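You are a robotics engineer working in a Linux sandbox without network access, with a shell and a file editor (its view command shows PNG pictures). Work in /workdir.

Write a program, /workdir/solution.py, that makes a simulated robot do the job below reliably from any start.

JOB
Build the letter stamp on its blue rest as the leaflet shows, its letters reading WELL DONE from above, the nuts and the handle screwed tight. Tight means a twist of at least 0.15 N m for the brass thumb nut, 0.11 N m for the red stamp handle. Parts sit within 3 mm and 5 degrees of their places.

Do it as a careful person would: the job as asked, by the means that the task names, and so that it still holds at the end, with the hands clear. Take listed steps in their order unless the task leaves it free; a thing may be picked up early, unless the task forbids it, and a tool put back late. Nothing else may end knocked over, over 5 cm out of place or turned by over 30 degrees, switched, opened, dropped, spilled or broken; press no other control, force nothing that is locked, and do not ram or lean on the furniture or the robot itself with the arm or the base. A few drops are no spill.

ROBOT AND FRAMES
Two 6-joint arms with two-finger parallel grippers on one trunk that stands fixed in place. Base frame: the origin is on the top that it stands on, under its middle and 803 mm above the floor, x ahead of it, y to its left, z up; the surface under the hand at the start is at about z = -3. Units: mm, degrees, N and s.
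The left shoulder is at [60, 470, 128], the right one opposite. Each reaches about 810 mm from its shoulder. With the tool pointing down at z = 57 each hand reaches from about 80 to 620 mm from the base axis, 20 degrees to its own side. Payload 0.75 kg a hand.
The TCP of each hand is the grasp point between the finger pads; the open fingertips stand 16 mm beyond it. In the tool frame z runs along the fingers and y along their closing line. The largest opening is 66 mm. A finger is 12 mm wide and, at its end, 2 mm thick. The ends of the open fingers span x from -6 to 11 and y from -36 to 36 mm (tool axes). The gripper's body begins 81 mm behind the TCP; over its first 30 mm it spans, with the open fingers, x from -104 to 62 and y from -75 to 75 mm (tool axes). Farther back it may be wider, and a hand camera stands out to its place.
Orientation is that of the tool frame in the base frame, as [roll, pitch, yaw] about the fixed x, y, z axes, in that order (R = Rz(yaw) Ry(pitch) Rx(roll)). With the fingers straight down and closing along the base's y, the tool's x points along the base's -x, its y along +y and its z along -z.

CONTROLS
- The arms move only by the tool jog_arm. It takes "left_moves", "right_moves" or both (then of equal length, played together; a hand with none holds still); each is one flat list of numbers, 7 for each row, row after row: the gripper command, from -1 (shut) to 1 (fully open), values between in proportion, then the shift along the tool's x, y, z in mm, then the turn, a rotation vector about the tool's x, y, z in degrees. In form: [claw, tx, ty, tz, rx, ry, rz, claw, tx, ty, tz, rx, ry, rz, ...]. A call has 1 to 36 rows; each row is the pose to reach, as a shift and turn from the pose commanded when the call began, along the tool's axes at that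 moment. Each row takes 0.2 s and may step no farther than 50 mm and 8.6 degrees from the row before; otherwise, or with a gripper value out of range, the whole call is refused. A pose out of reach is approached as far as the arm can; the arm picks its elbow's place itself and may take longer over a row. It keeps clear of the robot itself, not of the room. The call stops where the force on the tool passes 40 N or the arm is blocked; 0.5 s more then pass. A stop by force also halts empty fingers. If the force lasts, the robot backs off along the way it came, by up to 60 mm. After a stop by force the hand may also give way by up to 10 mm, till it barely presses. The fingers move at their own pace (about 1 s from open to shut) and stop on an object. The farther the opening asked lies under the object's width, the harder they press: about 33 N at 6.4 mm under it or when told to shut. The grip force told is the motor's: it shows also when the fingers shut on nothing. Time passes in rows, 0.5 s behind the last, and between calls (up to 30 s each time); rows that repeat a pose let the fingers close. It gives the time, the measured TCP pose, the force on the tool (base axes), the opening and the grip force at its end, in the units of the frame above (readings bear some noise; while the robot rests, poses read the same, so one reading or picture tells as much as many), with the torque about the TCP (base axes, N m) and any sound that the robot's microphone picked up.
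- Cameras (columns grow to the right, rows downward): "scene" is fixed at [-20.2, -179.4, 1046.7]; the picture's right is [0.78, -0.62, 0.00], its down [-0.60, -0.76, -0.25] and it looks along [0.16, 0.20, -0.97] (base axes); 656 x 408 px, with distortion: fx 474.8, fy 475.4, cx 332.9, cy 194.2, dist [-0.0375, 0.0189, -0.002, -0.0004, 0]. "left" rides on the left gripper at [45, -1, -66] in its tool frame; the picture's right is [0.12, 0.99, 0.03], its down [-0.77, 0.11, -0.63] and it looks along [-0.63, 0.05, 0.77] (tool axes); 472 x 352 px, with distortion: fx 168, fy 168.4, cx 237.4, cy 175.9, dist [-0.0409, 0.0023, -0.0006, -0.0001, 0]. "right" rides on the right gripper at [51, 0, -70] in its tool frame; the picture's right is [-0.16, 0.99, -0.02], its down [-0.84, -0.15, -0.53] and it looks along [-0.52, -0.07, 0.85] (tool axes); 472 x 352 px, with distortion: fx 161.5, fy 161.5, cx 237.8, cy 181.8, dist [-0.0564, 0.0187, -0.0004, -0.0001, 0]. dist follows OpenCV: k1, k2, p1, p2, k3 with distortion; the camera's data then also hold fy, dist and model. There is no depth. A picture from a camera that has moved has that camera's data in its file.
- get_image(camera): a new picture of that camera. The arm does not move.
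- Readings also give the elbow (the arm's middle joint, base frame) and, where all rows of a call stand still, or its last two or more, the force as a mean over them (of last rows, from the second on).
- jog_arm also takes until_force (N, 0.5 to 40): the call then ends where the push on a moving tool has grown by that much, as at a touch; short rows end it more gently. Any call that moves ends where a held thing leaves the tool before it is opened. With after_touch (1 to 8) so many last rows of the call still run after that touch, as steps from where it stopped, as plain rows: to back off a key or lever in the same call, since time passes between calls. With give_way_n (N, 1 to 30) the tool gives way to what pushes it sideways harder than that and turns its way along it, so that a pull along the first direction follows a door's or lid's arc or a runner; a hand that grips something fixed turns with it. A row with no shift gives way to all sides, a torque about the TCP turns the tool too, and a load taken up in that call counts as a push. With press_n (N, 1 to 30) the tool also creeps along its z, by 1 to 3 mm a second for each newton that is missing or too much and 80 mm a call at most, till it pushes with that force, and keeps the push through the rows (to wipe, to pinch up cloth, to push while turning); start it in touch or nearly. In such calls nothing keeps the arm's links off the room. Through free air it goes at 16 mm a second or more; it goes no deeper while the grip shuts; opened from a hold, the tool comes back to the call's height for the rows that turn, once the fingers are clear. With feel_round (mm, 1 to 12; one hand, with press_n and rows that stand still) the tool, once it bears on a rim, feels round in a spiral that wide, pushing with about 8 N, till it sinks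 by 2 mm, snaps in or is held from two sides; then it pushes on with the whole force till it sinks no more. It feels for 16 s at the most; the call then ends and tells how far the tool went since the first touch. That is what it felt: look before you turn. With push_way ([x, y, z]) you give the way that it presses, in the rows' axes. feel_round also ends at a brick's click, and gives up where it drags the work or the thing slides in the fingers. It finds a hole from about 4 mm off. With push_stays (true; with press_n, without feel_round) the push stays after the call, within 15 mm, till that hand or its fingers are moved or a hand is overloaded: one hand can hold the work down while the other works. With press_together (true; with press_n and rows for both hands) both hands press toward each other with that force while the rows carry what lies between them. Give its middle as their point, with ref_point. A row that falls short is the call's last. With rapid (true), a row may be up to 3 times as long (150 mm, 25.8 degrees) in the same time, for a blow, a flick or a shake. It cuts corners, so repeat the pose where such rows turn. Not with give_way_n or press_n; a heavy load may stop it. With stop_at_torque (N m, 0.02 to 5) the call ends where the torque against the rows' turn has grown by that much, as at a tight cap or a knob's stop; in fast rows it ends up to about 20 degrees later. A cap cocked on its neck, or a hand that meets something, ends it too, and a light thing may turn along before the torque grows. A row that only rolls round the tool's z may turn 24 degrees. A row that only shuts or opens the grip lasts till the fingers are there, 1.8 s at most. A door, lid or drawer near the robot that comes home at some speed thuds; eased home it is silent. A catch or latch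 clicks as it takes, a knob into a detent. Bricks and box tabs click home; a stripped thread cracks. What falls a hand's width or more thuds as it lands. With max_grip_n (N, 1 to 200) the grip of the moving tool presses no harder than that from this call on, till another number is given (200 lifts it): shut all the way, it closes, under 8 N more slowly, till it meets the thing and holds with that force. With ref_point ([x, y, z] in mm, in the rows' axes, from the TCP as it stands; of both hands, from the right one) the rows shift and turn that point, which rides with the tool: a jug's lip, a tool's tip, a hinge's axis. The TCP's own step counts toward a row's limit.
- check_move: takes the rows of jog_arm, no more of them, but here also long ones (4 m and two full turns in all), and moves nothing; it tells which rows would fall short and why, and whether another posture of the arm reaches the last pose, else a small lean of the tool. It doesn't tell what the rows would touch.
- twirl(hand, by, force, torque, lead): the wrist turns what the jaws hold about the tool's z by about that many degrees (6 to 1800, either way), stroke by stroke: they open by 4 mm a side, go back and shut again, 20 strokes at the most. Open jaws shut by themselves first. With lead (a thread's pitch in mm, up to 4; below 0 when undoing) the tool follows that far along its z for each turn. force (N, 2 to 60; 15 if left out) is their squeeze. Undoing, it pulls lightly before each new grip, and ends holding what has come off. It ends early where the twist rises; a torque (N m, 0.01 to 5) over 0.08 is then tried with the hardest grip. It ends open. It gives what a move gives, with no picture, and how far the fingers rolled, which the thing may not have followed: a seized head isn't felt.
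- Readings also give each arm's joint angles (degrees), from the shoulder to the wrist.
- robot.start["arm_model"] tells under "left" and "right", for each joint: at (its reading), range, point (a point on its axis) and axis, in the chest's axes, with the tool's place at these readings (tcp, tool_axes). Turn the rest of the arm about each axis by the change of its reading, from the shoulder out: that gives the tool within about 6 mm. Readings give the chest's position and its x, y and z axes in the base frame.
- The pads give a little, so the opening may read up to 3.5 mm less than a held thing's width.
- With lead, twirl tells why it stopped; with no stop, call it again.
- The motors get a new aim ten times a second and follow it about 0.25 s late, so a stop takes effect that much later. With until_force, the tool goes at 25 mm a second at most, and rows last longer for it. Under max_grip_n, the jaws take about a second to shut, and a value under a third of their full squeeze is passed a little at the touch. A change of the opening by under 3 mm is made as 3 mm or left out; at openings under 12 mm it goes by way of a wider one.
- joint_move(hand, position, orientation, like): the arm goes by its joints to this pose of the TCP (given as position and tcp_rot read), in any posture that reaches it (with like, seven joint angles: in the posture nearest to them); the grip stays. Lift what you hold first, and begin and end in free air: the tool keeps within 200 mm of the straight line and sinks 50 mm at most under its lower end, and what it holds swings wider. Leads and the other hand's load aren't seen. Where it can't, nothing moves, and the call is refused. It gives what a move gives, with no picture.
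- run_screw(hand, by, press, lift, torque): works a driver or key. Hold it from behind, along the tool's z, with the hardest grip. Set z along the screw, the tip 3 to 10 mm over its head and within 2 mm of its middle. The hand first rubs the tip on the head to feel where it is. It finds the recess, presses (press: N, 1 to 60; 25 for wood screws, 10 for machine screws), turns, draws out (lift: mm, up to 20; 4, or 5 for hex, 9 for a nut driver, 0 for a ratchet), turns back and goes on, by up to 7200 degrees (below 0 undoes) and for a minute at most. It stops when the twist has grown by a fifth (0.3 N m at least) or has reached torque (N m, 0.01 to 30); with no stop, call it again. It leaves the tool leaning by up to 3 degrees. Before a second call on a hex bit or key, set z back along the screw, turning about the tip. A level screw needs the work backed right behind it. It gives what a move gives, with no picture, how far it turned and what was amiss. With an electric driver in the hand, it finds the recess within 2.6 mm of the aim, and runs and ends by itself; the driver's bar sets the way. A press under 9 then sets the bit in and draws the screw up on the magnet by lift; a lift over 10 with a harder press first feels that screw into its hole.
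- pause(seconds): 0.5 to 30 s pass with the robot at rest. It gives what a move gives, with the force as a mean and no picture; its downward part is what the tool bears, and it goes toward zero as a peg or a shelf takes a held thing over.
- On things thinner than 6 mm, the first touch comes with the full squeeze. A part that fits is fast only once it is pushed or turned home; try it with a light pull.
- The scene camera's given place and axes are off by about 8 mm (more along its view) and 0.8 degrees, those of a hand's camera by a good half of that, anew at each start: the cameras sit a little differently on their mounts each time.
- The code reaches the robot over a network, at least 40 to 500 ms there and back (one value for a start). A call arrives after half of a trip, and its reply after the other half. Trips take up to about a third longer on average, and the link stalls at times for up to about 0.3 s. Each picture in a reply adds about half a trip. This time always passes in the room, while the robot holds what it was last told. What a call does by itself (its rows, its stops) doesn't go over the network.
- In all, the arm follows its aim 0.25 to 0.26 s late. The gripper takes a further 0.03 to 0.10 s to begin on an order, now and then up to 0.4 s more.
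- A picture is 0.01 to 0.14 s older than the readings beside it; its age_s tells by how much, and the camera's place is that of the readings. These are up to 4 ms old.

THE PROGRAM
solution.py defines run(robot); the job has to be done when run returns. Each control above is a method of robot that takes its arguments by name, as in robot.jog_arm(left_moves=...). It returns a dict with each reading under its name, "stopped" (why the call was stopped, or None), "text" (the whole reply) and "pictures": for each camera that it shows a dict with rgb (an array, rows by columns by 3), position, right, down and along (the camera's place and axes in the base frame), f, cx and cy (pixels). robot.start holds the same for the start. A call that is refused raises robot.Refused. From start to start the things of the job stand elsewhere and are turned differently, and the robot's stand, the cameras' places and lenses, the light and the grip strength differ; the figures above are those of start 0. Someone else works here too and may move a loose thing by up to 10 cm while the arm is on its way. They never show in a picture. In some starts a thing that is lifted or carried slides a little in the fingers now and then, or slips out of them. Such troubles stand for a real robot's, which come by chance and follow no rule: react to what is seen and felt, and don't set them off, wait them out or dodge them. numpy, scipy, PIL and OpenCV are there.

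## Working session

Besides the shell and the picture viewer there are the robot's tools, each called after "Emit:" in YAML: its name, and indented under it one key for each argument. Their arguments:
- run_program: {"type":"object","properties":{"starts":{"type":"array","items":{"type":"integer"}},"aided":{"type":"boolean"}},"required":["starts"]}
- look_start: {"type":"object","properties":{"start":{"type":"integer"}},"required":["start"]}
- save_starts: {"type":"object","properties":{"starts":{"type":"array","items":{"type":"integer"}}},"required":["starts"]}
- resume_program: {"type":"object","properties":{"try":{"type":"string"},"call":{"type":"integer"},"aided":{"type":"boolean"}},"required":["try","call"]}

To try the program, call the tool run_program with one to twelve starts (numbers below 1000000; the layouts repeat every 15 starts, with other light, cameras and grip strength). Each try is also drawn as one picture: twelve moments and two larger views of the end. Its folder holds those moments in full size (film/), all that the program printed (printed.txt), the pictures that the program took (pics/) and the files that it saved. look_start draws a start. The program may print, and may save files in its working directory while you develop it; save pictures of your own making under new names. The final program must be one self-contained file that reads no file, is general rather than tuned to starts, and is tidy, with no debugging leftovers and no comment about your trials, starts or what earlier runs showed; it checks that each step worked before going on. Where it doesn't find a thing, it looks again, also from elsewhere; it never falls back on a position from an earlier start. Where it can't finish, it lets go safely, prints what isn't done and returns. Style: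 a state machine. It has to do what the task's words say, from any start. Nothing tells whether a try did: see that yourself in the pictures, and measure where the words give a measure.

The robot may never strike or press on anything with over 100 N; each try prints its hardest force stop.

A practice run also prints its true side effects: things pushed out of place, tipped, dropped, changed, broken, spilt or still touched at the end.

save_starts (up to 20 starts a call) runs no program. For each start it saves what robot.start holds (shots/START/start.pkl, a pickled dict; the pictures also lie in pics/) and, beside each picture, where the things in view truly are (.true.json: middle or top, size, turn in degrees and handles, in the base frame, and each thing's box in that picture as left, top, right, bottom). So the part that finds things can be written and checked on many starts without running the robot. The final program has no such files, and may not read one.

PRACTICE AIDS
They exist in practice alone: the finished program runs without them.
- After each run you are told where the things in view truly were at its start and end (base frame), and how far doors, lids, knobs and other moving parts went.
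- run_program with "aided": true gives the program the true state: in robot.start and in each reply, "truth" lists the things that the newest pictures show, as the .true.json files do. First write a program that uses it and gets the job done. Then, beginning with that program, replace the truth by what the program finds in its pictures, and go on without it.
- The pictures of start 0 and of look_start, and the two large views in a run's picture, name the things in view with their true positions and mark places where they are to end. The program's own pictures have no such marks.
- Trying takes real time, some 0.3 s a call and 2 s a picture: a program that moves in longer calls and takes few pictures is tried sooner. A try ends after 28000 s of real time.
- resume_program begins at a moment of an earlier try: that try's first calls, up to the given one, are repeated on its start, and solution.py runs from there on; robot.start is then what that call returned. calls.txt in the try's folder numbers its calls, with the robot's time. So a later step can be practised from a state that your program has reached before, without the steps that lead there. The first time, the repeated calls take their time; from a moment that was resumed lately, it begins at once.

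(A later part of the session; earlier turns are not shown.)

```bash
cd /workdir && ls && wc -l src/*.py && cat src/a_geom.py src/b_parts.py src/c_belief.py
```

```text
dev
pics
runs
shots
solution.py
src
start0
v
  216 src/a_geom.py
  131 src/b_parts.py
   63 src/c_belief.py
  129 src/d_things.py
  147 src/e_view.py
  189 src/f_hand.py
  138 src/g_find.py
  150 src/h_parts.py
  191 src/i_bench.py
  406 src/j_job.py
 1760 total
import itertools

import cv2
import numpy as np
from scipy import ndimage
from scipy.spatial import ConvexHull
from scipy.spatial.transform import Rotation


# ---------------------------------------------------------------- geometry

def turn(vector):
    """Rotation matrix of a rotation vector in degrees."""
    return cv2.Rodrigues(np.radians(np.asarray(vector, float)))[0]


def turn_of(matrix):
    axis = np.array([matrix[2, 1] - matrix[1, 2], matrix[0, 2] - matrix[2, 0], matrix[1, 0] - matrix[0, 1]])
    angle = np.arctan2(norm(axis), np.trace(matrix[:3, :3]) - 1)
    if angle > 3:
        return Rotation.from_matrix(matrix[:3, :3]).as_rotvec(degrees=True)
    return unit(axis) * np.degrees(angle)


def pose(place=(0, 0, 0), rotation=None):
    matrix = np.eye(4)
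    matrix[:3, 3] = place
    if rotation is not None:
        matrix[:3, :3] = rotation
    return matrix


def flat(x=0.0, y=0.0, z=0.0, yaw=0.0):
    return pose((x, y, z), turn((0, 0, yaw)))


def leaning(angle):
    """The pose that tips z toward x."""
    return pose(rotation=turn((0, angle, 0)))


def nudge(six):
    """The pose for a shift (mm) and a rotation vector (degrees)."""
    return pose(six[:3], turn(six[3:6]))


def six_of(matrix):
    return np.r_[matrix[:3, 3], turn_of(matrix)]


def inv(matrix):
    return pose(-matrix[:3, :3].T @ matrix[:3, 3], matrix[:3, :3].T)


def apply(matrix, points):
    return np.asarray(points, float) @ matrix[:3, :3].T + matrix[:3, 3]


def yaw_of(matrix):
    return np.degrees(np.arctan2(matrix[1, 0], matrix[0, 0]))


def tilt_of(matrix):
    return np.degrees(np.arccos(np.clip(matrix[2, 2], -1, 1)))


def wrap(angle, period=360.0):
    return (angle + period / 2) % period - period / 2


def norm(vector):
    return np.linalg.norm(vector, axis=-1)


def unit(vector):
    return vector / np.maximum(norm(vector), 1e-9)[..., None]


class Picture:
    """One camera image with its lens; points are given in the camera's axes."""

    def __init__(self, data):
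        self.rgb = np.asarray(data["rgb"], np.float32)
        self.height, self.width = self.rgb.shape[:2]
        self.focal = np.array([data["f"], data.get("fy", data["f"])], float)
        self.centre = np.array([data["cx"], data["cy"]], float)
        self.dist = np.array(data.get("dist", np.zeros(5)), float)
        axes = np.array([data["right"], data["down"], data["along"]], float).T
        self.told = pose(data["position"], Rotation.from_matrix(axes).as_matrix())
        smooth = cv2.blur(self.rgb, (3, 1))
        self.faint = 1.0 + 1.5 * np.median(norm(smooth[1:] - smooth[:-1]))

    def project(self, points):
        depth = np.maximum(points[..., 2], 1.0)
        x, y = points[..., 0] / depth, points[..., 1] / depth
        k1, k2, p1, p2, k3 = self.dist
        r2 = np.minimum(x * x + y * y, 4.5)
        gain = 1 + r2 * (k1 + r2 * (k2 + r2 * k3))
        u = x * gain + 2 * p1 * x * y + p2 * (r2 + 2 * x * x)
        v = y * gain + p1 * (r2 + 2 * y * y) + 2 * p2 * x * y
        return np.stack([u, v], -1) * self.focal + self.centre

    def rays(self, pixels):
        lens = np.array([[self.focal[0], 0, self.centre[0]], [0, self.focal[1], self.centre[1]], [0, 0, 1]])
        stop = (cv2.TERM_CRITERIA_COUNT, 30, 0)
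        pixels = np.asarray(pixels, float).reshape(-1, 1, 2)
        flat_rays = cv2.undistortPointsIter(pixels, lens, self.dist, None, None, stop)[:, 0]
        return np.c_[flat_rays, np.ones(len(flat_rays))]

    def inside(self, pixels, margin=2):
        return ((pixels >= margin) & (pixels <= np.array([self.width, self.height]) - 1 - margin)).all(-1)

    def sample(self, pixels, image=None):
        """Values of the image at a two-dimensional array of pixels."""
        image = self.rgb if image is None else image
        spots = np.clip(pixels, -5, 2000).astype(np.float32)
        return cv2.remap(image, spots, None, cv2.INTER_CUBIC, borderMode=cv2.BORDER_REPLICATE)


# ------------------------------------------------------------------ shapes

ANY = (0.0, 0.0, 0.0)


def rectangle(length, width, x=0.0, y=0.0):
    return np.array([[1, -1], [1, 1], [-1, 1], [-1, -1]]) * [length / 2, width / 2] + [x, y]


def polygon(diameter, x=0.0, y=0.0, sides=16):
    angles = np.arange(sides) * 2 * np.pi / sides
    return np.c_[np.cos(angles), np.sin(angles)] * diameter / 2 / np.cos(np.pi / sides) + [x, y]


class Shape:
    """Points along a rigid thing's edges, and the convex solids that can hide them.

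    An edge point has a direction, the normals of its two faces, and a tint: the mix of
    colours that falls off across its outline (ANY where that is not known). Marks are
    the edges of holes and letters. The level is the height of the edges that show best.
    """

    def __init__(self, spacing, level):
        self.spacing, self.middle, self.radius = spacing, np.array([0.0, 0, level]), 0.0
        self.rows, self.solids, self.holes = [], [], []

    def edge(self, start, end, face, other, tint, outline_only=False, mark=False):
        count = max(1, int(norm(end - start) / self.spacing + 0.37))
        for share in (np.arange(count) + 0.8) / (count + 0.6):
            self.rows.append(np.r_[start + share * (end - start), unit(end - start), face, other, tint, outline_only, mark])

    def prism(self, corners, low, high, tint=ANY, foot=True, creases=True):
        up = np.array([0.0, 0, 1])
        sides = np.roll(corners, -1, 0) - corners
        normals = unit(np.c_[sides[:, 1], -sides[:, 0], np.zeros(len(sides))])
        for i, (a, b) in enumerate(zip(corners, np.roll(corners, -1, 0))):
            self.edge(np.r_[a, high], np.r_[b, high], up, normals[i], tint, not creases)
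            self.edge(np.r_[a, low], np.r_[a, high], normals[i - 1], normals[i], tint, not creases or len(corners) > 4)
            if foot:
                self.edge(np.r_[a, low], np.r_[b, low], normals[i], -up, tint, not creases)
        limits = np.r_[(normals[:, :2] * corners).sum(1), high, -low]
        self.solids.append((np.vstack([normals, up, -up]), limits))

    def hole(self, corners, high, tint=ANY):
        self.holes.append(np.r_[corners.mean(0), high])
        for a, b in zip(corners, np.roll(corners, -1, 0)):
            wall = unit(np.array([a[1] - b[1], b[0] - a[0], 0]))
            self.edge(np.r_[b, high], np.r_[a, high], np.array([0.0, 0, 1]), wall, tint, mark=True)

    def lump(self, corners):
        planes = np.unique(ConvexHull(corners).equations.round(4), axis=0)
        self.solids.append((planes[:, :3], -planes[:, 3]))

    def lathe(self, profile, tint, sides=24):
        """A convex turned solid, given by its diameter at several heights."""
        rings = np.array([np.insert(polygon(width, sides=sides), 2, height, axis=1) for height, width in profile])
        onward, up = np.roll(rings, -1, 1), np.tile([0.0, 0, 1], (1, sides, 1))
        faces = np.vstack([-up, unit(np.cross((onward - rings)[:-1], np.diff(rings, axis=0))), up])
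        for i, j in np.ndindex(len(rings), sides):
            self.edge(rings[i, j], onward[i, j], faces[i + 1, j], faces[i, j], tint, True)
            if i:
                self.edge(rings[i - 1, j], rings[i, j], faces[i, j - 1], faces[i, j], tint, True)
        self.lump(rings.reshape(-1, 3))

    def done(self):
        self.rows = np.array(self.rows)
        self.radius = norm(self.rows[:, :3]).max()
        return self

    def seen_from(self, eye):
        """Edge points, their directions and tints, and which of them face the eye.

        Each direction is signed so that the thing lies to its left, seen from the eye.
        """
        points, along, face, other, tint = (self.rows[:, i:i + 3] for i in range(0, 15, 3))
        sight = eye - points
        first, second = (sight * face).sum(1) > 0, (sight * other).sum(1) > 0
        facing = np.where(self.rows[:, 15] > 0, first ^ second, first | second)
        along = along * np.where(first, 1, -1)[:, None]
        plain = first & second & ((face[:, 2] < 0.9) | (tint.sum(1) < 0.9))
        return points, along, tint * ~plain[:, None], facing

    def gap(self, points):
        """About how far the nearest of the points lies outside the solids."""
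        return min((points @ normals.T - limits).max(1).min() for normals, limits in self.solids)

    def hides(self, eye, points, grown=-0.1):
        """Which of the points lie behind this shape, grown by so much, seen from the eye."""
        sight = eye - points
        hidden = np.zeros(len(points), bool)
        for normals, limits in self.solids:
            speed = sight @ normals.T + 1e-9
            reach = (limits + grown - points @ normals.T) / speed
            enter = np.where(speed < 0, reach, 0).max(1)
            leave = np.where(speed > 0, reach, 1).min(1)
            hidden |= np.maximum(enter, 0) < leave
        return hidden


# The parts at their nominal size, in mm. Each part's origin is the middle of its underside.
REST_LENGTH, REST_WIDTH, REST_FLOOR = 176.67, 84.01, 7.29
LEDGE_FROM, LEDGE_TO, LEDGE_WIDTH, LEDGE_TOP = 50.36, 74.34, 60.02, 15.25
WALL_THICK, WALL_TOP = 3.06, 21.22
FRAME_LENGTH, FRAME_WIDTH, FRAME_THICK = 144.00, 55.58, 9.67
SLOT_WIDTH, SLOT_PITCH, ROW_PITCH = 14.44, 20.09, 32.58
STUD_AT, STUD_WIDTH, STUD_TOP, COLLAR_WIDTH, COLLAR_TOP = 57.49, 5.44, 37.17, 9.34, 20.89
PLATE_LENGTH, PLATE_WIDTH, PLATE_THICK, PLATE_HOLE, PLATE_STUD_TOP = 143.85, 53.42, 8.66, 7.09, 15.88
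HEAD_WIDTH, STEM_WIDTH, STEM_TOP, BLOCK_TOP = 16.84, 13.20, 14.06, 25.05
NUT_WIDTH, NUT_TOP, NUT_HOLE = 21.36, 12.40, 7.56
HANDLE_FOOT = ((0, 20), (12, 20), (18, 15))
HANDLE_KNOB = ((18, 15), (26.3, 30), (38.2, 30.9), (40.5, 25), (42, 8))
THREAD_PITCH = 1.0
BOARD_TOP, RUNNER_TOP = 8.3, 17.2

PALE, DARK = (0.1, 0.3, 0.9), (-0.6, -0.6, -0.3)
BLUE, RED, BRIGHT = (-0.8, -0.1, 0.6), (0.45, -0.9, 0.0), (0.6, 0.6, 0.5)


def slot_place(row, column):
    """The middle of a slot in the frame's axes: x runs along the words, y up the letters."""
    return (column - 1.5) * SLOT_PITCH, (0.5 - row) * ROW_PITCH


def rest_shape():
    shape = Shape(3.0, REST_FLOOR)
    shape.prism(rectangle(REST_LENGTH, REST_WIDTH), 0, REST_FLOOR, BLUE)
    length, middle = LEDGE_TO - LEDGE_FROM, (LEDGE_TO + LEDGE_FROM) / 2
    for end in (-1, 1):
        shape.prism(rectangle(length, LEDGE_WIDTH, end * middle), REST_FLOOR, LEDGE_TOP)
        shape.prism(rectangle(WALL_THICK, LEDGE_WIDTH + 2 * WALL_THICK, end * (LEDGE_TO + WALL_THICK / 2)),
                    REST_FLOOR, WALL_TOP)
        for side in (-1, 1):
            shape.prism(rectangle(length, WALL_THICK, end * middle, side * (LEDGE_WIDTH + WALL_THICK) / 2),
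                        REST_FLOOR, WALL_TOP)
    return shape.done()


def frame_shape():
    shape = Shape(3.0, FRAME_THICK)
    shape.prism(rectangle(FRAME_LENGTH, FRAME_WIDTH), 0, FRAME_THICK, PALE)
    for row, column in itertools.product(range(2), range(4)):
        shape.hole(rectangle(SLOT_WIDTH, SLOT_WIDTH, *slot_place(row, column)), FRAME_THICK, PALE)
    for x in (-STUD_AT, STUD_AT):
        shape.prism(polygon(COLLAR_WIDTH, x, sides=12), FRAME_THICK, COLLAR_TOP, foot=False)
        shape.prism(polygon(STUD_WIDTH, x, sides=12), COLLAR_TOP, STUD_TOP, foot=False)
    return shape.done()


def studs_shape():
    shape = Shape(2.0, STUD_TOP)
    for x in (-STUD_AT, STUD_AT):
        shape.prism(polygon(STUD_WIDTH, x, sides=12), COLLAR_TOP + PLATE_THICK, STUD_TOP, PALE, foot=False, creases=False)
    return shape.done()


def plate_shape():
    shape = Shape(3.0, PLATE_THICK)
    shape.prism(rectangle(PLATE_LENGTH, PLATE_WIDTH), 0, PLATE_THICK)
    for x in (-STUD_AT, STUD_AT):
        shape.hole(polygon(PLATE_HOLE, x, sides=12), PLATE_THICK)
    shape.prism(polygon(STUD_WIDTH, sides=12), PLATE_THICK, PLATE_STUD_TOP, PALE, creases=False)
    return shape.done()


def arc(x, width, start, end):
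    angles = np.radians(np.linspace(start, end, 25))
    return list(zip(x + width * np.cos(angles), 5.4 * np.sin(angles)))


DARK_LETTERS = "EA"
STROKES = {
    "W": [[(-5.4, 5.4), (-2.7, -5.4), (0, 2.2), (2.7, -5.4), (5.4, 5.4)]],
    "E": [[(4, 5.4), (-3.8, 5.4), (-3.8, -5.4), (4, -5.4)], [(-3.8, 0), (2.6, 0)]],
    "L": [[(-3.5, 5.4), (-3.5, -5.4), (4, -5.4)]],
    "D": [[(-3.5, 5.4), (-3.5, -5.4)] + arc(-1, 5.5, -90, 90) + [(-3.5, 5.4)]],
    "O": [arc(0, 4.4, 0, 360)],
    "N": [[(-3.8, -5.4), (-3.8, 5.4), (3.8, -5.4), (3.8, 5.4)]],
    "A": [[(-4.4, -5.4), (0, 5.4), (4.4, -5.4)], [(-2.7, -1.6), (2.7, -1.6)]],
    "T": [[(-4.4, 5.4), (4.4, 5.4)], [(0, 5.4), (0, -5.4)]],
}


def glyph(letter):
    """A picture of the letter, 20 mm square at 20 pixels a mm, with rows along y."""
    sheet = np.zeros((401, 401), np.uint8)
    return cv2.polylines(sheet, [np.int32(np.rint(np.multiply(stroke, 20) + 200)) for stroke in STROKES[letter]], False, 1, 41)


def block_shape(letter):
    shape = Shape(2.0, BLOCK_TOP)
    shape.prism(rectangle(HEAD_WIDTH, HEAD_WIDTH), STEM_TOP, BLOCK_TOP)
    shape.prism(rectangle(STEM_WIDTH, STEM_WIDTH), 0, STEM_TOP)
    for contour in cv2.findContours(glyph(letter), cv2.RETR_LIST, cv2.CHAIN_APPROX_NONE)[0]:
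        corners = np.insert(contour[::-36, 0] / 20 - 10, 2, BLOCK_TOP, axis=1)
        for start, end in zip(corners, np.roll(corners, -1, 0)):
            shape.edge(start, end, (0, 0, 1), (0, 0, -1), DARK if letter in DARK_LETTERS else BRIGHT, mark=True)
    return shape.done()


def nut_shape():
    shape = Shape(2.0, NUT_TOP)
    shape.prism(polygon(NUT_WIDTH, sides=10), 0, NUT_TOP)
    shape.hole(polygon(NUT_HOLE, sides=10), NUT_TOP)
    return shape.done()


def handle_shape():
    shape = Shape(2.0, HANDLE_KNOB[2][0])
    shape.lathe(HANDLE_FOOT, RED)
    shape.lathe(HANDLE_KNOB, RED)
    return shape.done()


def finger_shape(opening):
    """Both fingers in the tool's axes: three straight outline edges each, and their bulk."""
    shape = Shape(4.0, 0.0)
    tip, heel, root = np.array([[8.4, -0.25, 16.0], [-1.55, -0.25, 16.0], [-23.7, 5.95, -44.2]])
    nail, back = np.array([[8.4, 1.8, 16.0], [17.2, 21.85, -29.2]])
    blade = [tip, heel, root, nail, (-1.5, 1.5, 16), (20, 6, -44), (20, 28, -44), (-23.5, 28, -44)]
    knuckle = [(x, y, z) for x, z in ((19, -36), (33, -52), (33, -80), (-30, -80), (-23, -44)) for y in (6, 45)]
    for side in (-1, 1):
        def placed(points):
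            return np.add(points, (0, opening / 2, 0)) * (1, side, 1)
        for start, end in ((root, heel), (heel, tip), (nail, back)):
            shape.edge(*placed([end, start])[::side], (1, 0, 0), (-1, 0, 0), DARK)
        shape.lump(placed(blade))
        shape.lump(placed(knuckle))
    return shape.done()


# ------------------------------------------------------------------ belief

class Belief:
    """One Gaussian over all that is only roughly known: the arms' errors, the cameras'
    mounts, the parts' common scale and each thing's pose. Entries are kept by key."""

    def __init__(self):
        self.mean, self.cov, self.slots = np.zeros(0), np.zeros((0, 0)), {}
        self.asked = set()

    def __getitem__(self, key):
        self.asked.add(key)
        return self.mean[self.slots[key]]

    def reset(self, key, spread):
        """Start the entry afresh: zero, give or take the spread."""
        if key not in self.slots:
            self.slots[key] = len(self.mean) + np.arange(len(spread))
            self.mean = np.pad(self.mean, (0, len(spread)))
            self.cov = np.pad(self.cov, (0, len(spread)))
        self.fade(key, spread, 0.0)

    def fade(self, key, spread, kept):
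        """Forget all but a share of what was learnt about the entry."""
        slot = self.slots[key]
        self.mean[slot] *= kept
        self.cov[slot] *= kept
        self.cov[:, slot] *= kept
        self.loosen(key, np.multiply(spread, np.sqrt(1 - kept ** 2)))

    def loosen(self, key, spread):
        slot = self.slots[key]
        self.cov[slot, slot] += np.square(spread)

    def slope(self, function):
        """The function's value and its derivative by the entries that it reads."""
        self.asked = set()
        value = function()
        slope = np.zeros((len(value), len(self.mean)))
        for i in np.concatenate([self.slots[key] for key in self.asked]):
            self.mean[i] += 0.01
            slope[:, i] = (function() - value) / 0.01
            self.mean[i] -= 0.01
        return value, slope

    def learn(self, function, weight, pull, floor):
        """Take in that the function's value is about zero (an iterated Kalman step).

        weight and pull are the measurement's normal equations, floor its least error.
        """
        before = self.mean.copy()
        for _ in range(4):
            value, slope = self.slope(function)
            spread = slope @ self.cov @ slope.T + np.diag(np.square(floor))
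            gain = self.cov @ slope.T @ np.linalg.inv(np.eye(len(value)) + weight @ spread)
            after = before + gain @ (pull - weight @ (value + slope @ (before - self.mean)))
            change, self.mean = abs(after - self.mean).max(), after
            if change < 0.5:
                break
        self.cov = self.cov - gain @ weight @ slope @ self.cov
        self.cov = (self.cov + self.cov.T) / 2
```

```bash
cd /workdir && cat src/d_things.py src/e_view.py
```

```text
class Table:
    known = True

    def __init__(self, belief):
        self.belief = belief
        belief.reset(self, [4.0])

    def pose(self):
        return flat(z=self.belief[self][0] - 4.0)


class Fingers:
    """A hand's fingers as a thing to be seen."""

    name, shaky = "fingers", 1.0

    def __init__(self, hand):
        self.pose, self.shape = hand.pose, finger_shape(hand.opening)

    @staticmethod
    def scale():
        return 1.0

    size = scale


class Studs:
    """What shows of the frame once the plate is on it."""

    name, shaky, shape = "studs", 1.0, studs_shape()

    def __init__(self, frame):
        self.pose, self.size = frame.pose, frame.size


class Linkage:
    """The kinematics of one arm, from its told model."""

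    JOINTS = [0, 1, 3, 4, 5, 6]

    def __init__(self, model, chest):
        self.at, self.range, points, axes = (np.array(model[key], float)[self.JOINTS]
                                             for key in ("at", "range", "point", "axis"))
        self.points, self.axes = points + chest, unit(axes)
        self.tool = pose(np.add(model["tcp"], chest), Rotation.from_matrix(np.transpose(model["tool_axes"])).as_matrix())

    def chain(self, angles):
        """The tool's pose, and each joint's axis and a point on it."""
        rotation, shift, axes, points = np.eye(3), np.zeros(3), [], []
        for axis, point, angle in zip(self.axes, self.points, angles - self.at):
            axes.append(rotation @ axis)
            points.append(rotation @ point + shift)
            rotation = rotation @ turn(axis * angle)
            shift = points[-1] - rotation @ point
        return pose(shift, rotation) @ self.tool, np.array(axes), np.array(points)

    def slope(self, angles):
        """The tool's pose, and its shift and turn for a degree of each joint."""
        tool, axes, points = self.chain(angles)
        return tool, np.vstack([np.radians(np.cross(axes, tool[:3, 3] - points).T), axes.T])

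    def load(self, angles):
        """Roughly the torque of the arm's own weight at each joint, in N m."""
        tool, axes, points = self.chain(angles)
        torques = np.zeros(6)
        for joint, end in ((1, points[2]), (2, points[4]), (4, tool[:3, 3])):
            lever = (points[joint] + end) / 2 - points[:joint + 1]
            torques[:joint + 1] += 0.0075 * (lever[:, 0] * axes[:joint + 1, 1] - lever[:, 1] * axes[:joint + 1, 0])
        return torques

    def solve(self, goal, angles):
        """Joint angles near the given ones that reach the goal, or None; the last joint is left free."""
        weights = np.array([1, 1, 1, 4, 4, 4.0])
        for _ in range(60):
            tool, slope = self.slope(angles)
            miss = np.r_[goal[:3, 3] - tool[:3, 3], turn_of(goal @ inv(tool))] * weights
            if norm(miss) < 0.003:
                return angles
            slope = slope * weights[:, None]
            step = np.linalg.solve(slope.T @ slope + 0.01 * np.eye(6), slope.T @ miss)
            angles = angles + step * min(1, 20 / abs(step).max())
            angles[:5] = np.clip(angles[:5], *self.range[:5].T)
        return None


class Arm:
    """Where a hand and its camera truly are: the readings, corrected by the believed errors."""

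    PLAY = (0.25, 0.25, 0.25, 0.1, 0.1, 0.1)
    known = True

    def __init__(self, belief, side, start):
        self.belief, self.side = belief, side
        self.linkage = Linkage(start["arm_model"][side], np.round(start["chest position"]))
        belief.reset((side, "joints"), (0.9, 0.9, 0.9, 2.4, 1.5, 2.2))
        belief.reset((side, "sag"), (0.001, 0.15, 0.2, 0.4, 0.4, 0.001))
        belief.reset((side, "stand"), (3.0, 3.0, 2.5, 0.5, 0.5, 0.3))
        belief.reset((side, "mount"), (3.0, 3.0, 8.0, 0.4, 0.4, 0.4))
        belief.reset((side, "play"), self.PLAY)
        self.read = None
        self.take(start)
        self.mount = inv(self.read) @ Picture(start["pictures"][side]).told

    def take(self, reply):
        """Take over the readings of a reply."""
        rotation = Rotation.from_euler("xyz", reply[self.side + "_tcp_rot"], degrees=True).as_matrix()
        self.opening = reply[self.side + "_width"]
        self.read_at(pose(reply[self.side + "_position"], rotation),
                     np.array(reply[self.side + "_joint angles"], float)[Linkage.JOINTS])

    def read_at(self, tool, angles):
        """Take over a reading of the tool's pose, which is finer than that of the angles."""
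        if self.read is not None:
            travel = norm(six_of(inv(self.read) @ tool) * (1, 1, 1, 2, 2, 2))
            self.belief.fade((self.side, "play"), self.PLAY, np.exp(-travel / 60))
        solved = self.linkage.solve(tool, angles)
        self.read, self.angles = tool, angles if solved is None or abs(solved - angles).max() > 1 else solved
        self.load = self.linkage.load(self.angles)

    def pose(self, angles=None):
        angles, load = (self.angles, self.load) if angles is None else (angles, self.linkage.load(angles))
        joints, sag, stand, play = (self.belief[self.side, key] for key in ("joints", "sag", "stand", "play"))
        shoulder = pose(self.linkage.points[0])
        return shoulder @ nudge(stand) @ inv(shoulder) @ self.linkage.chain(angles + joints + sag * load)[0] @ nudge(play)

    def camera(self):
        return self.pose() @ self.mount @ nudge(self.belief[self.side, "mount"])


# ------------------------------------------------------------------ seeing

GAMMA = 2.2


class Edges:
    """A thing's edge points in a picture, and the picture's contrast across each of them.

    slope tells how far each point moves across its edge, in pixels, when the thing shifts
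    (mm) or turns (degrees) in the camera's axes or grows (percent).
    """

    def __init__(self, view, thing, placed, scale):
        picture = self.picture = view.picture
        points, along, tint, seen = thing.shape.seen_from(inv(placed)[:3, 3] / scale)
        spots = apply(placed, points * scale)
        arms = spots - apply(placed, thing.shape.middle * scale)
        pixels = picture.project(spots)
        keep = np.flatnonzero(seen & (spots[:, 2] > 20) & (norm(spots) < 270) & picture.inside(pixels, 4))
        if thing is not view.fingers:
            keep = keep[~thing.shape.hides(inv(placed)[:3, 3] / scale, points[keep])]
            keep = keep[~view.hidden(spots[keep], thing)]
        self.pixels, self.tint, spots, arms = pixels[keep], tint[keep], spots[keep], arms[keep]
        self.marks = np.isin(keep, np.flatnonzero(thing.shape.rows[:, 16]))
        self.along = unit(picture.project(spots + 0.2 * along[keep] @ placed[:3, :3].T) - self.pixels)
        self.across = np.c_[-self.along[:, 1], self.along[:, 0]]
        shift = ((picture.project(spots[:, None] + 0.01 * np.eye(3)) - self.pixels[:, None]) * self.across[:, None]).sum(2) * 100
        self.slope = np.c_[shift, np.radians(np.cross(arms, shift)), (shift * arms).sum(1) / 100]
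        apart = self.pixels[None] - self.pixels[:, None]
        gap, lengthwise = (abs((apart * way[:, None]).sum(2)) for way in (self.across, self.along))
        crowded = (gap > 0.5) & (gap < 2.2) & (lengthwise < 4) & (abs(self.along @ self.along.T) > 0.95)
        self.trust = np.where(crowded.any(1), 0.2, 1.0)

    def scan(self, reach):
        steps = np.arange(-reach - 0.5, reach + 0.6, 0.5)
        line = self.pixels[:, None] + steps[:, None] * self.across[:, None]
        values = sum(self.picture.sample(line + aside * self.along[:, None]) for aside in (-1.3, 0, 1.3)) / 3
        if reach < 6:  # A blurred edge is steepest at its true place only in linear light.
            level = values.mean(1, keepdims=True) + 10
            values = level / GAMMA * (np.maximum(values + 10, 0) / level) ** GAMMA
        fall = values[:, :-2] - values[:, 2:]
        self.contrast = np.where(self.tint.any(1)[:, None], np.maximum((fall * self.tint[:, None]).sum(2), 0), 0.7 * norm(fall))
        self.steps, self.reach = steps[1:-1], reach
        self.strength = self.contrast ** 2 / (self.contrast ** 2 + self.picture.faint ** 2)

    def search(self, mean, cov, prior_mean, prior_weight, chance):
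        """The change of pose that puts most points on contrast, by narrowing random draws."""
        strength = (self.strength + 0.5 * self.contrast / (self.contrast + 25)) * np.sqrt(self.trust)[:, None]
        best = mean
        for _ in range(7):
            blur = np.sqrt(np.median(((self.slope @ cov) * self.slope).sum(1))) / 2
            wide = ndimage.maximum_filter1d(strength, 1 + 2 * int(blur), axis=1)
            wide = ndimage.gaussian_filter1d(wide, blur + 0.5, axis=1)
            draws = mean + chance.standard_normal((1500, 7)) @ np.linalg.cholesky(cov + 1e-6 * np.eye(7)).T
            places = np.clip(np.rint((draws @ self.slope.T + self.reach) * 2).astype(int), 0, len(self.steps) - 1)
            off = draws - prior_mean
            score = wide[np.arange(len(wide)), places].sum(1) - 0.3 * ((off @ prior_weight) * off).sum(1)
            order = np.argsort(-score)[:30]
            best, mean, cov = draws[order[:5]].mean(0), draws[order].mean(0), np.cov(draws[order].T) * 1.3
            if blur < 0.3:
                break
        return best

    def match(self, expected, tolerance):
        """For each point the offset of the clearest edge near the expected one, and its weight."""
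        before, here, after = self.contrast[:, :-2], self.contrast[:, 1:-1], self.contrast[:, 2:]
        places = self.steps[1:-1] + np.clip(0.25 * (before - after) / np.minimum(before - 2 * here + after, -1e-6), -1, 1)
        score = (here >= before) * (here > after) * np.sqrt(here) * np.exp(-0.5 * ((places - expected[:, None]) / tolerance) ** 2)
        pick = np.arange(len(score)), score.argmax(1)
        near = np.maximum(0, 1 - ((places[pick] - expected) / (2 * tolerance)) ** 2) ** 2
        return places[pick], self.strength[:, 1:-1][pick] * near * (score[pick] > 0) * self.trust


class Fit:
    """A thing's pose in a camera's axes that best explains the picture, given the belief."""

    PIXEL_ERROR = 0.4

    def __init__(self, view, thing):
        self.view, self.thing = view, thing
        self.placed, self.scale = inv(view.camera()) @ thing.pose(), thing.size()
        self.floor = np.r_[0.06, 0.06, 0.15, np.multiply((0.15, 0.15, 0.1), thing.shaky), 0.15 * np.sqrt(thing.shaky)]
        self.count, self.support, self.marks, self.surprise = 0, 0.0, 1.0, 0.0
        slope = view.belief.slope(self.miss)[1]
        cov = slope @ view.belief.cov @ slope.T + np.diag(self.floor ** 2)
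        prior_weight, moved = np.linalg.inv(cov), np.zeros(7)
        for share in (1.0, 0.2, 0.0):
            edges = self.edges = Edges(view, thing, self.placed, self.scale)
            if len(edges.pixels) < 10:
                return
            doubt = share * np.sqrt(np.percentile(((edges.slope @ cov) * edges.slope).sum(1), 90))
            edges.scan(int(min(3.5 * doubt + 4, 50)))
            step = np.zeros(7)
            if doubt > 0.9:
                step = edges.search(step, cov * (1.3 * share) ** 2, -moved, prior_weight, view.chance)
            for tolerance in (1.5, 1.0, 0.7, 0.6) if share else (0.7, 0.6):
                offsets, weights = edges.match(edges.slope @ step, tolerance)
                weighted = edges.slope.T * weights / self.PIXEL_ERROR ** 2
                self.weight = weighted @ edges.slope
                step = np.linalg.solve(self.weight + prior_weight, weighted @ offsets - prior_weight @ moved)
            self.pull = weighted @ offsets - self.weight @ step
            middle = apply(self.placed, thing.shape.middle * self.scale) + step[:3]
            self.scale *= 1 + step[6] / 100
            self.placed = pose(middle, turn(step[3:6]) @ self.placed[:3, :3]) @ pose(-thing.shape.middle * self.scale)
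            moved += step
        self.weights = weights
        self.count, self.support = edges.trust.sum(), weights.sum() / edges.trust.sum()
        if edges.marks.any():
            self.marks = weights[edges.marks].sum() / edges.trust[edges.marks].sum()
        self.surprise = np.sqrt(moved @ prior_weight @ moved)

    def miss(self):
        """How the believed pose and scale differ from the fitted ones."""
        believed, size, middle = inv(self.view.camera()) @ self.thing.pose(), self.thing.size(), self.thing.shape.middle
        return np.r_[apply(believed, middle * size) - apply(self.placed, middle * self.scale),
                     turn_of(believed @ inv(self.placed)), 100 * (size / self.scale - 1)]

    def accept(self):
        self.view.belief.learn(self.miss, self.weight, self.pull, self.floor)


class View:
    """A picture from a hand's camera; it holds until that hand moves."""

    def __init__(self, arm, data, things):
        self.belief, self.camera, self.things = arm.belief, arm.camera, things
        self.picture, self.fingers = Picture(data), Fingers(arm)
        self.chance = np.random.default_rng(0)
        arm.read_at(self.picture.told @ inv(arm.mount), arm.angles)

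    def hidden(self, spots, looked_for):
        """Which points, in the camera's axes, lie behind the fingers or another thing."""
        hidden, camera = np.zeros(len(spots), bool), self.camera()
        for thing in [self.fingers] + [thing for thing in self.things if thing.known and thing is not looked_for]:
            back = inv(thing.pose()) @ camera
            hidden |= thing.shape.hides(back[:3, 3] / thing.scale(), apply(back, spots) / thing.scale(),
                                        1.0 if thing is self.fingers else -0.3)
        return hidden

    def clear(self):
        """An image that is 1 where the fingers leave the view clear."""
        picture, back = self.picture, inv(self.fingers.pose()) @ self.camera()
        pixels = np.dstack(np.meshgrid(np.arange(2, picture.width, 4), np.arange(2, picture.height, 4)))
        hidden = self.fingers.shape.hides(back[:3, 3], apply(back, 300 * picture.rays(pixels)), 2.0)
        return cv2.resize(np.float32(~hidden).reshape(pixels.shape[:2]), (picture.width, picture.height))
```

```bash
cd /workdir && cat src/f_hand.py src/h_parts.py
```

```text
# ------------------------------------------------------------------ moving

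DOWN = pose(rotation=np.diag([-1.0, 1, -1]))
TIP = 16.0
PAD_MIDDLE, PINCH = 3.0, 4.5
WIDEST = 66.0
WRIST_LIMIT = 173.0
TRAVEL_HEIGHT = 108.0
TRUNK_CLEAR = 150.0
SHOULDER_CLEAR = (0, 55, 125, 160, 180), (138, 181, 181, 158, 164)


class Trouble(Exception):
    """A step did not go as it should."""


class OutOfReach(Trouble):
    """The arm cannot get there."""


class Hand(Arm):
    """Moves an arm to true poses, leading each joint by as much as it trails its command.

    How far the joints trail, and where exactly the command stands, is learnt from each move.
    """

    def __init__(self, robot, belief, side):
        super().__init__(belief, side, robot.start)
        self.robot, self.reply, self.claw = robot, robot.start, 1.0
        self.drive = Belief()
        self.drive.reset("friction", (0.06, 0.15, 0.12, 0.06, 0.08, 0.06, 0.1))
        self.drive.reset("droop", (0.001, 0.15, 0.1, 0.001, 0.03, 0.001, 0.1))
        self.lose_aim()

    def call(self, name, **arguments):
        self.reply = getattr(self.robot, name)(**arguments)
        self.take(self.reply)
        return self.reply

    def lose_aim(self):
        """After a call that sets the command by itself, it is known only roughly."""
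        self.aim = self.ease()
        self.drive.reset("aim", (4, 4, 8, 1, 1, 1))

    def trail(self, angles, ways):
        """By how much the joints trail their commands when they move these ways."""
        reach = (abs(self.linkage.load(angles)[1]) - 5) / 2.5 * np.eye(6)[1]
        friction = self.drive["friction"] + (0.2, 0.68, 0.46, 0.2, 0.25, 0.2, 0.22)
        droop = self.drive["droop"] + (0, -0.8, -0.46, 0, 0, 0, -0.3)
        return droop[:6] + droop[6] * reach + ways * (friction[:6] + friction[6] * reach)

    def learn_trail(self, moved):
        to_joints = np.linalg.inv(self.linkage.slope(self.angles)[1])

        def miss():
            aim = self.aim @ nudge(self.drive["aim"])
            ahead = np.r_[aim[:3, 3] - self.read[:3, 3], turn_of(aim @ inv(self.read))]
            return to_joints @ ahead - self.trail(self.angles, self.ways * moved)

        scatter = to_joints * (0.45, 0.45, 0.45, 0.17, 0.17, 0.17)
        floor = np.where(moved, 0.06, (0.25, 0.9, 0.5, 0.25, 0.3, 0.25))
        self.drive.loosen("aim", (0.1, 0.1, 0.1, 0.02, 0.02, 0.02))
        self.drive.learn(miss, np.linalg.inv(scatter @ scatter.T), np.zeros(6), floor)
        self.aim = self.aim @ nudge(self.drive["aim"])
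        self.drive.mean[self.drive.slots["aim"]] = 0

    def angles_for(self, goal, angles=None, unwind=True):
        """The readings at which the tool truly is at the goal, or None if it is out of reach.

        Unless it may unwind, the wrist rather stays at its limit than swings all the way round.
        """
        angles = self.angles if angles is None else angles
        for _ in range(3):
            angles = self.linkage.solve(goal @ inv(self.pose(angles)) @ self.linkage.chain(angles)[0], angles)
            if angles is None:
                return None
        return np.r_[angles[:5], np.clip(wrap(angles[5]) if unwind else angles[5], -WRIST_LIMIT, WRIST_LIMIT)]

    def cramped(self, angles):
        """By how much the gripper's body would be too near its shoulder, which depends on the wrist's angle."""
        tool = self.linkage.chain(angles)[0]
        least = np.interp(abs(wrap(angles[5] + 10)), *SHOULDER_CLEAR) * min(1, 1.09 - tool[2, 3] / 400)
        return max(0, least - norm((apply(tool, (0, 0, -110)) - self.linkage.points[0])[:2]))

    def jog(self, aims, **options):
        """Command a run of poses, one a row; a torque asked for may end it early."""
        while aims:
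            rows = [np.r_[self.claw, six_of(inv(self.aim) @ aim)] for aim in aims[:36]]
            rows = list(itertools.takewhile(lambda row: norm(row[4:]) < 170, rows))
            reply = self.call("jog_arm", **{self.side + "_moves": np.ravel(rows).round(4).tolist()}, **options)
            self.aim, aims = aims[len(rows) - 1], aims[len(rows):]
            if reply["stopped"]:
                self.lose_aim()
                if "torque" in reply["stopped"]:
                    return
                raise Trouble(reply["stopped"])
            if any("out of reach" in key for key in reply):
                self.lose_aim()
                raise OutOfReach("the %s hand fell short" % self.side)

    def line(self, start, goal, step):
        """Joint angles along a straight, eased line to the goal, up to so many mm a row."""
        end = self.angles_for(goal, start, unwind=min(goal[2, 3], self.pose(start)[2, 3]) > TRAVEL_HEIGHT - 15)
        if end is None:
            raise OutOfReach("a place is out of the %s hand's reach" % self.side)
        first, last = (self.linkage.chain(angles)[0] for angles in (start, end))
        length = norm(last[:3, 3] - first[:3, 3])
        swing = max(norm(turn_of(inv(first) @ last)), norm(self.linkage.slope(start)[1][3:] @ (end - start)))
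        count = int(max(1.6 * length / step, swing / 5, 1 + np.sqrt(length) / 1.4)) + 1
        path = [start]
        for share in (1 - np.cos(np.pi * np.arange(1, count + 1) / count)) / 2:
            between = self.linkage.chain(start + share * (end - start))[0]
            between[:3, 3] = first[:3, 3] + share * (last[:3, 3] - first[:3, 3])
            path.append(self.linkage.solve(between, path[-1]))
            if path[-1] is None:
                raise OutOfReach("the way is out of the %s hand's reach" % self.side)
        return path[1:]

    def follow(self, path, **options):
        """Run through these joint angles, one set a row; tells which joints moved freely at the end."""
        aims, anchor, turned_at = [], self.angles, self.angles
        self.ways = self.ways * 0.5
        for angles in path:
            ways = np.where(abs(angles - anchor) > 0.03, np.sign(angles - anchor), self.ways)
            turned_at = np.where(ways != self.ways, anchor, turned_at)
            anchor, self.ways = np.where(abs(angles - anchor) > 0.03, angles, anchor), ways
            aims.append(self.linkage.chain(angles + self.trail(angles, ways))[0])
        self.jog(aims + aims[-1:], **options)
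        return (self.angles - turned_at) * self.ways > 0.3

    def move(self, *goals, step=35.0, free=True):
        """Go through the goals; free tells that the hand touches nothing at the end."""
        path = [self.angles]
        for goal in goals:
            path += self.line(path[-1], goal, step)
        moved = self.follow(path[1:])
        if free:
            self.learn_trail(moved)

    def travel(self, goal, height=TRAVEL_HEIGHT, detour=False):
        """Go to the goal above everything on the table; by a detour if the trunk is in the way."""
        start = self.pose()
        rise, over = (flat(z=max(height - end[2, 3], 0)) @ end for end in (start, goal))
        way = [rise] if rise[2, 3] - start[2, 3] > 3 else []
        nearest = min(np.linspace(rise[:3, 3], over[:3, 3]), key=lambda spot: norm(spot[:2]))
        if detour:
            way += [flat(x=max(TRUNK_CLEAR + 60 - end[0, 3], 0)) @ end for end in (rise, over)]
        elif norm(nearest[:2]) < min(TRUNK_CLEAR, norm(start[:2, 3]), norm(goal[:2, 3])) - 10:
            way.append(pose((TRUNK_CLEAR, nearest[1], nearest[2]), rise[:3, :3]))
        try:
            self.move(*way, over, *([goal] if over[2, 3] > goal[2, 3] else []))
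        except OutOfReach:
            if detour:
                raise
            self.travel(goal, height, detour=True)

    def lift(self, by, **options):
        self.move(flat(z=by) @ self.pose(), **options)

    def ease(self):
        """The command that leaves the arm where it is, pressing on nothing."""
        self.ways = np.zeros(6)
        return self.linkage.chain(self.angles + self.trail(self.angles, self.ways))[0]

    def twist(self, by):
        """Roll the wrist alone, clockwise as seen from above."""
        start = self.ease()
        start = start @ flat(yaw=yaw_of(inv(start) @ self.aim))
        self.jog([start @ flat(yaw=angle) for angle in np.linspace(0, by, 3 + int(abs(by) / 23))[1:]])

    def swing(self, by, rate, **options):
        """Turn what the pads hold about its own axis, pressing it down lightly if clockwise."""
        path = [self.angles]
        for angle in np.linspace(0, by, 2 + int(abs(by) / rate))[1:]:
            depth = min(angle / 10, 3) + THREAD_PITCH * angle / 360 if by > 0 else 0
            path.append(self.linkage.solve(self.read @ flat(PAD_MIDDLE, 0, depth, angle) @ flat(-PAD_MIDDLE), path[-1]))
            if path[-1] is None:
                raise OutOfReach("the %s hand cannot turn here" % self.side)
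        self.follow(path[1:], rapid=rate > 8, **options)

    def torque(self):
        return self.reply[self.side + "_moment"][2]

    def open_to(self, width, **options):
        rows = 2 + int(abs(width - self.opening) / 12)
        self.claw = float(np.clip(2 * width / WIDEST - 1, -1, 1))
        self.jog([self.ease()] * rows, **options)


# ------------------------------------------------------------------- parts

class Part:
    """A part whose pose is kept relative to what carries it: the table, another part or a hand.

    It is laid out shelf above the table; fallen, it may lie at one of the tilts and show a sole
    of another colour. Its place in the stamp is home, a point of its base, at any of its turns.
    It is gripped with the fingertips at the height tip, and meets its base entry above its place.
    """

    side, shelf, sole, tilts = "right", 0.0, 0.0, ()
    shaky, size_doubt = 1.0, 0.05
    period, turns = 180, (0, 180)
    opening = parting = WIDEST
    sink, torque, letter = 4.0, None, None

    def __init__(self, belief, base=None, home=None):
        self.belief, self.base, self.home = belief, base, home
        self.carrier, self.seat, self.offset = None, np.zeros(3), pose()
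        self.rise, self.tight = 0.0, False
        self.hint, self.troubles, self.set_downs, self.failed_grips = None, 0, 0, []
        belief.reset((self, "size"), [self.size_doubt])

    @property
    def large(self):
        return self.shape.radius > 50

    @property
    def known(self):
        return self.carrier is not None and self.carrier.known

    @property
    def placed(self):
        return self.carrier is not None and self.carrier is self.base

    @property
    def done(self):
        return self.placed and (self.tight or not self.torque)

    def scale(self):
        return 1 + self.belief["scale"][0] / 100

    def size(self):
        """The scale at which it appears in pictures, where rounded edges mislead."""
        return self.scale() + self.belief[self, "size"][0] / 100

    def pose(self):
        return self.carrier.pose() @ pose(self.seat * self.scale()) @ self.offset @ nudge(self.belief[self])

    def point(self, x=0.0, y=0.0, z=0.0):
        """The pose of a point of the part, given in nominal mm."""
        return self.pose() @ pose(np.multiply((x, y, z), self.scale()))

    def target(self):
        return self.base.point(*self.home)

    def off_place(self):
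        return (inv(self.target()) @ self.pose())[:3, 3]

    def found_in_place(self):
        """Whether it was found in its place, or on the thread above it."""
        x, y, z = self.off_place()
        turned = abs(wrap(yaw_of(inv(self.target()) @ self.pose()) - np.array(self.turns))).min()
        return np.hypot(x, y) < 3 and tilt_of(self.pose()) < 3 and (z < self.entry + 2 if self.torque else z < 3 and turned < 10)

    def grip(self, yaw, shift=PAD_MIDDLE, lean=0.0):
        return flat(z=self.tip * self.scale(), yaw=yaw) @ leaning(lean) @ DOWN @ flat(-shift, 0, -TIP)

    def grips(self):
        """The tool's possible poses on the part, each with a cost."""
        return [(self.grip(yaw, shift), abs(shift) / 5) for yaw in (0, 180) for shift in (0, 15, -15, 30, -30)]

    def put(self, carrier, seat, offset, spread):
        self.carrier, self.seat, self.offset = carrier, np.array(seat, float), offset
        self.belief.reset(self, spread)

    def put_in_place(self):
        """It sits in its place, or as far up its thread as it has still to be turned."""
        self.put(self.base, self.home, flat(z=max(self.rise, 0)), self.play)

    def lose(self):
        self.hint, self.carrier, self.tight = self.pose()[:2, 3], None, False

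    def stir(self, share=1.0):
        """It may have slid since it was last seen: in its place within its play, else freely."""
        if self.placed:
            self.belief.fade(self, self.play, np.sqrt(1 - share ** 2))
        elif isinstance(self.carrier, Hand):
            self.belief.loosen(self, share * np.array([3, 0.2, 4, 0.3, 3, 0.5]))
        else:
            self.belief.loosen(self, share * np.array([4, 4, 0.2, 0.1, 0.1, min(200 / self.shape.radius, 8)]))


class Rest(Part):
    name, shape, colour, skin = "rest", rest_shape(), (-151, 0.32), polygon(74)


class Frame(Part):
    name, shape, colour, skin = "frame", frame_shape(), (60, 0.16), polygon(10) * (8, 1)
    shelf, width, tip, entry = RUNNER_TOP, FRAME_WIDTH, 1.0, WALL_TOP - LEDGE_TOP
    play = (1.5, 1.5, 0.2, 0.15, 0.1, 1.0)


class Plate(Part):
    name, shape, colour, skin = "plate", plate_shape(), (30, 0.5), polygon(36) * (2.5, 1)
    shelf, width, tip, entry = RUNNER_TOP, PLATE_WIDTH, -1.0, STUD_TOP - COLLAR_TOP
    play = (0.45, 0.45, 0.2, 0.2, 0.1, 0.4)

    def stir(self, share=1.0):
        super().stir(share)
        if self.placed:
            self.base.stir(share)


class Block(Part):
    COLOURS = {"W": (9, 0.68), "E": (51, 0.71), "L": (111, 0.52), "D": (-140, 0.45), "O": (26, 0.67), "N": (-71, 0.37)}
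    side, skin = "left", np.vstack([rectangle(14.2, width) for width in (3, 8, 13)])
    shelf, shaky, size_doubt, period = BOARD_TOP, 12.0, 1.0, 90
    sole, tilts = STEM_WIDTH, (22, 45, 65, 85, 112, 140, 180)
    width, tip, entry, opening, parting = 16.3, STEM_TOP + 2, STEM_TOP, 31.0, 23.0
    play = (0.5, 0.5, 0.3, 0.2, 0.2, 2.0)

    def __init__(self, belief, base, home, letter):
        super().__init__(belief, base, home)
        self.name, self.letter = "letter " + letter, letter
        self.shape, self.colour = block_shape(letter), self.COLOURS[letter]
        self.turns = (0, 180) if letter in "ON" else (0,)

    def grips(self):
        """Held by its letter's left and right, it has to be set down and taken afresh."""
        return [(self.grip(yaw, lean=lean), 28 * (yaw % 180 > 0) + abs(lean) / 2) for yaw in range(0, 360, 90) for lean in (0, 7, -7)]


class Nut(Part):
    name, shape, colour, skin = "nut", nut_shape(), (47, 0.66), polygon(15)
    shaky, size_doubt, period, turns = 12.0, 1.0, 1, range(0, 360, 10)
    width, tip, entry, opening, parting = 21.0, 4.0, STUD_TOP - COLLAR_TOP - PLATE_THICK, 30.0, 37.0
    shelf, sink, torque, notch = BOARD_TOP, 1.2, 0.15, 6.0
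    play = (0.3, 0.3, 0.6, 0.2, 0.2, 12)

    def grips(self):
        return [(self.grip(yaw), yaw % 36 > 0) for yaw in range(0, 360, 12)]


class Handle(Nut):
    name, shape, colour, skin = "handle", handle_shape(), (7, 0.7), polygon(22)
    width, tip, entry, opening, parting = 30.0, 25.0, PLATE_STUD_TOP - PLATE_THICK, 44.0, 46.0
    tilts, sink, torque, notch = (30, 55, 79, 100, 125), 3.5, 0.11, 2.0
```

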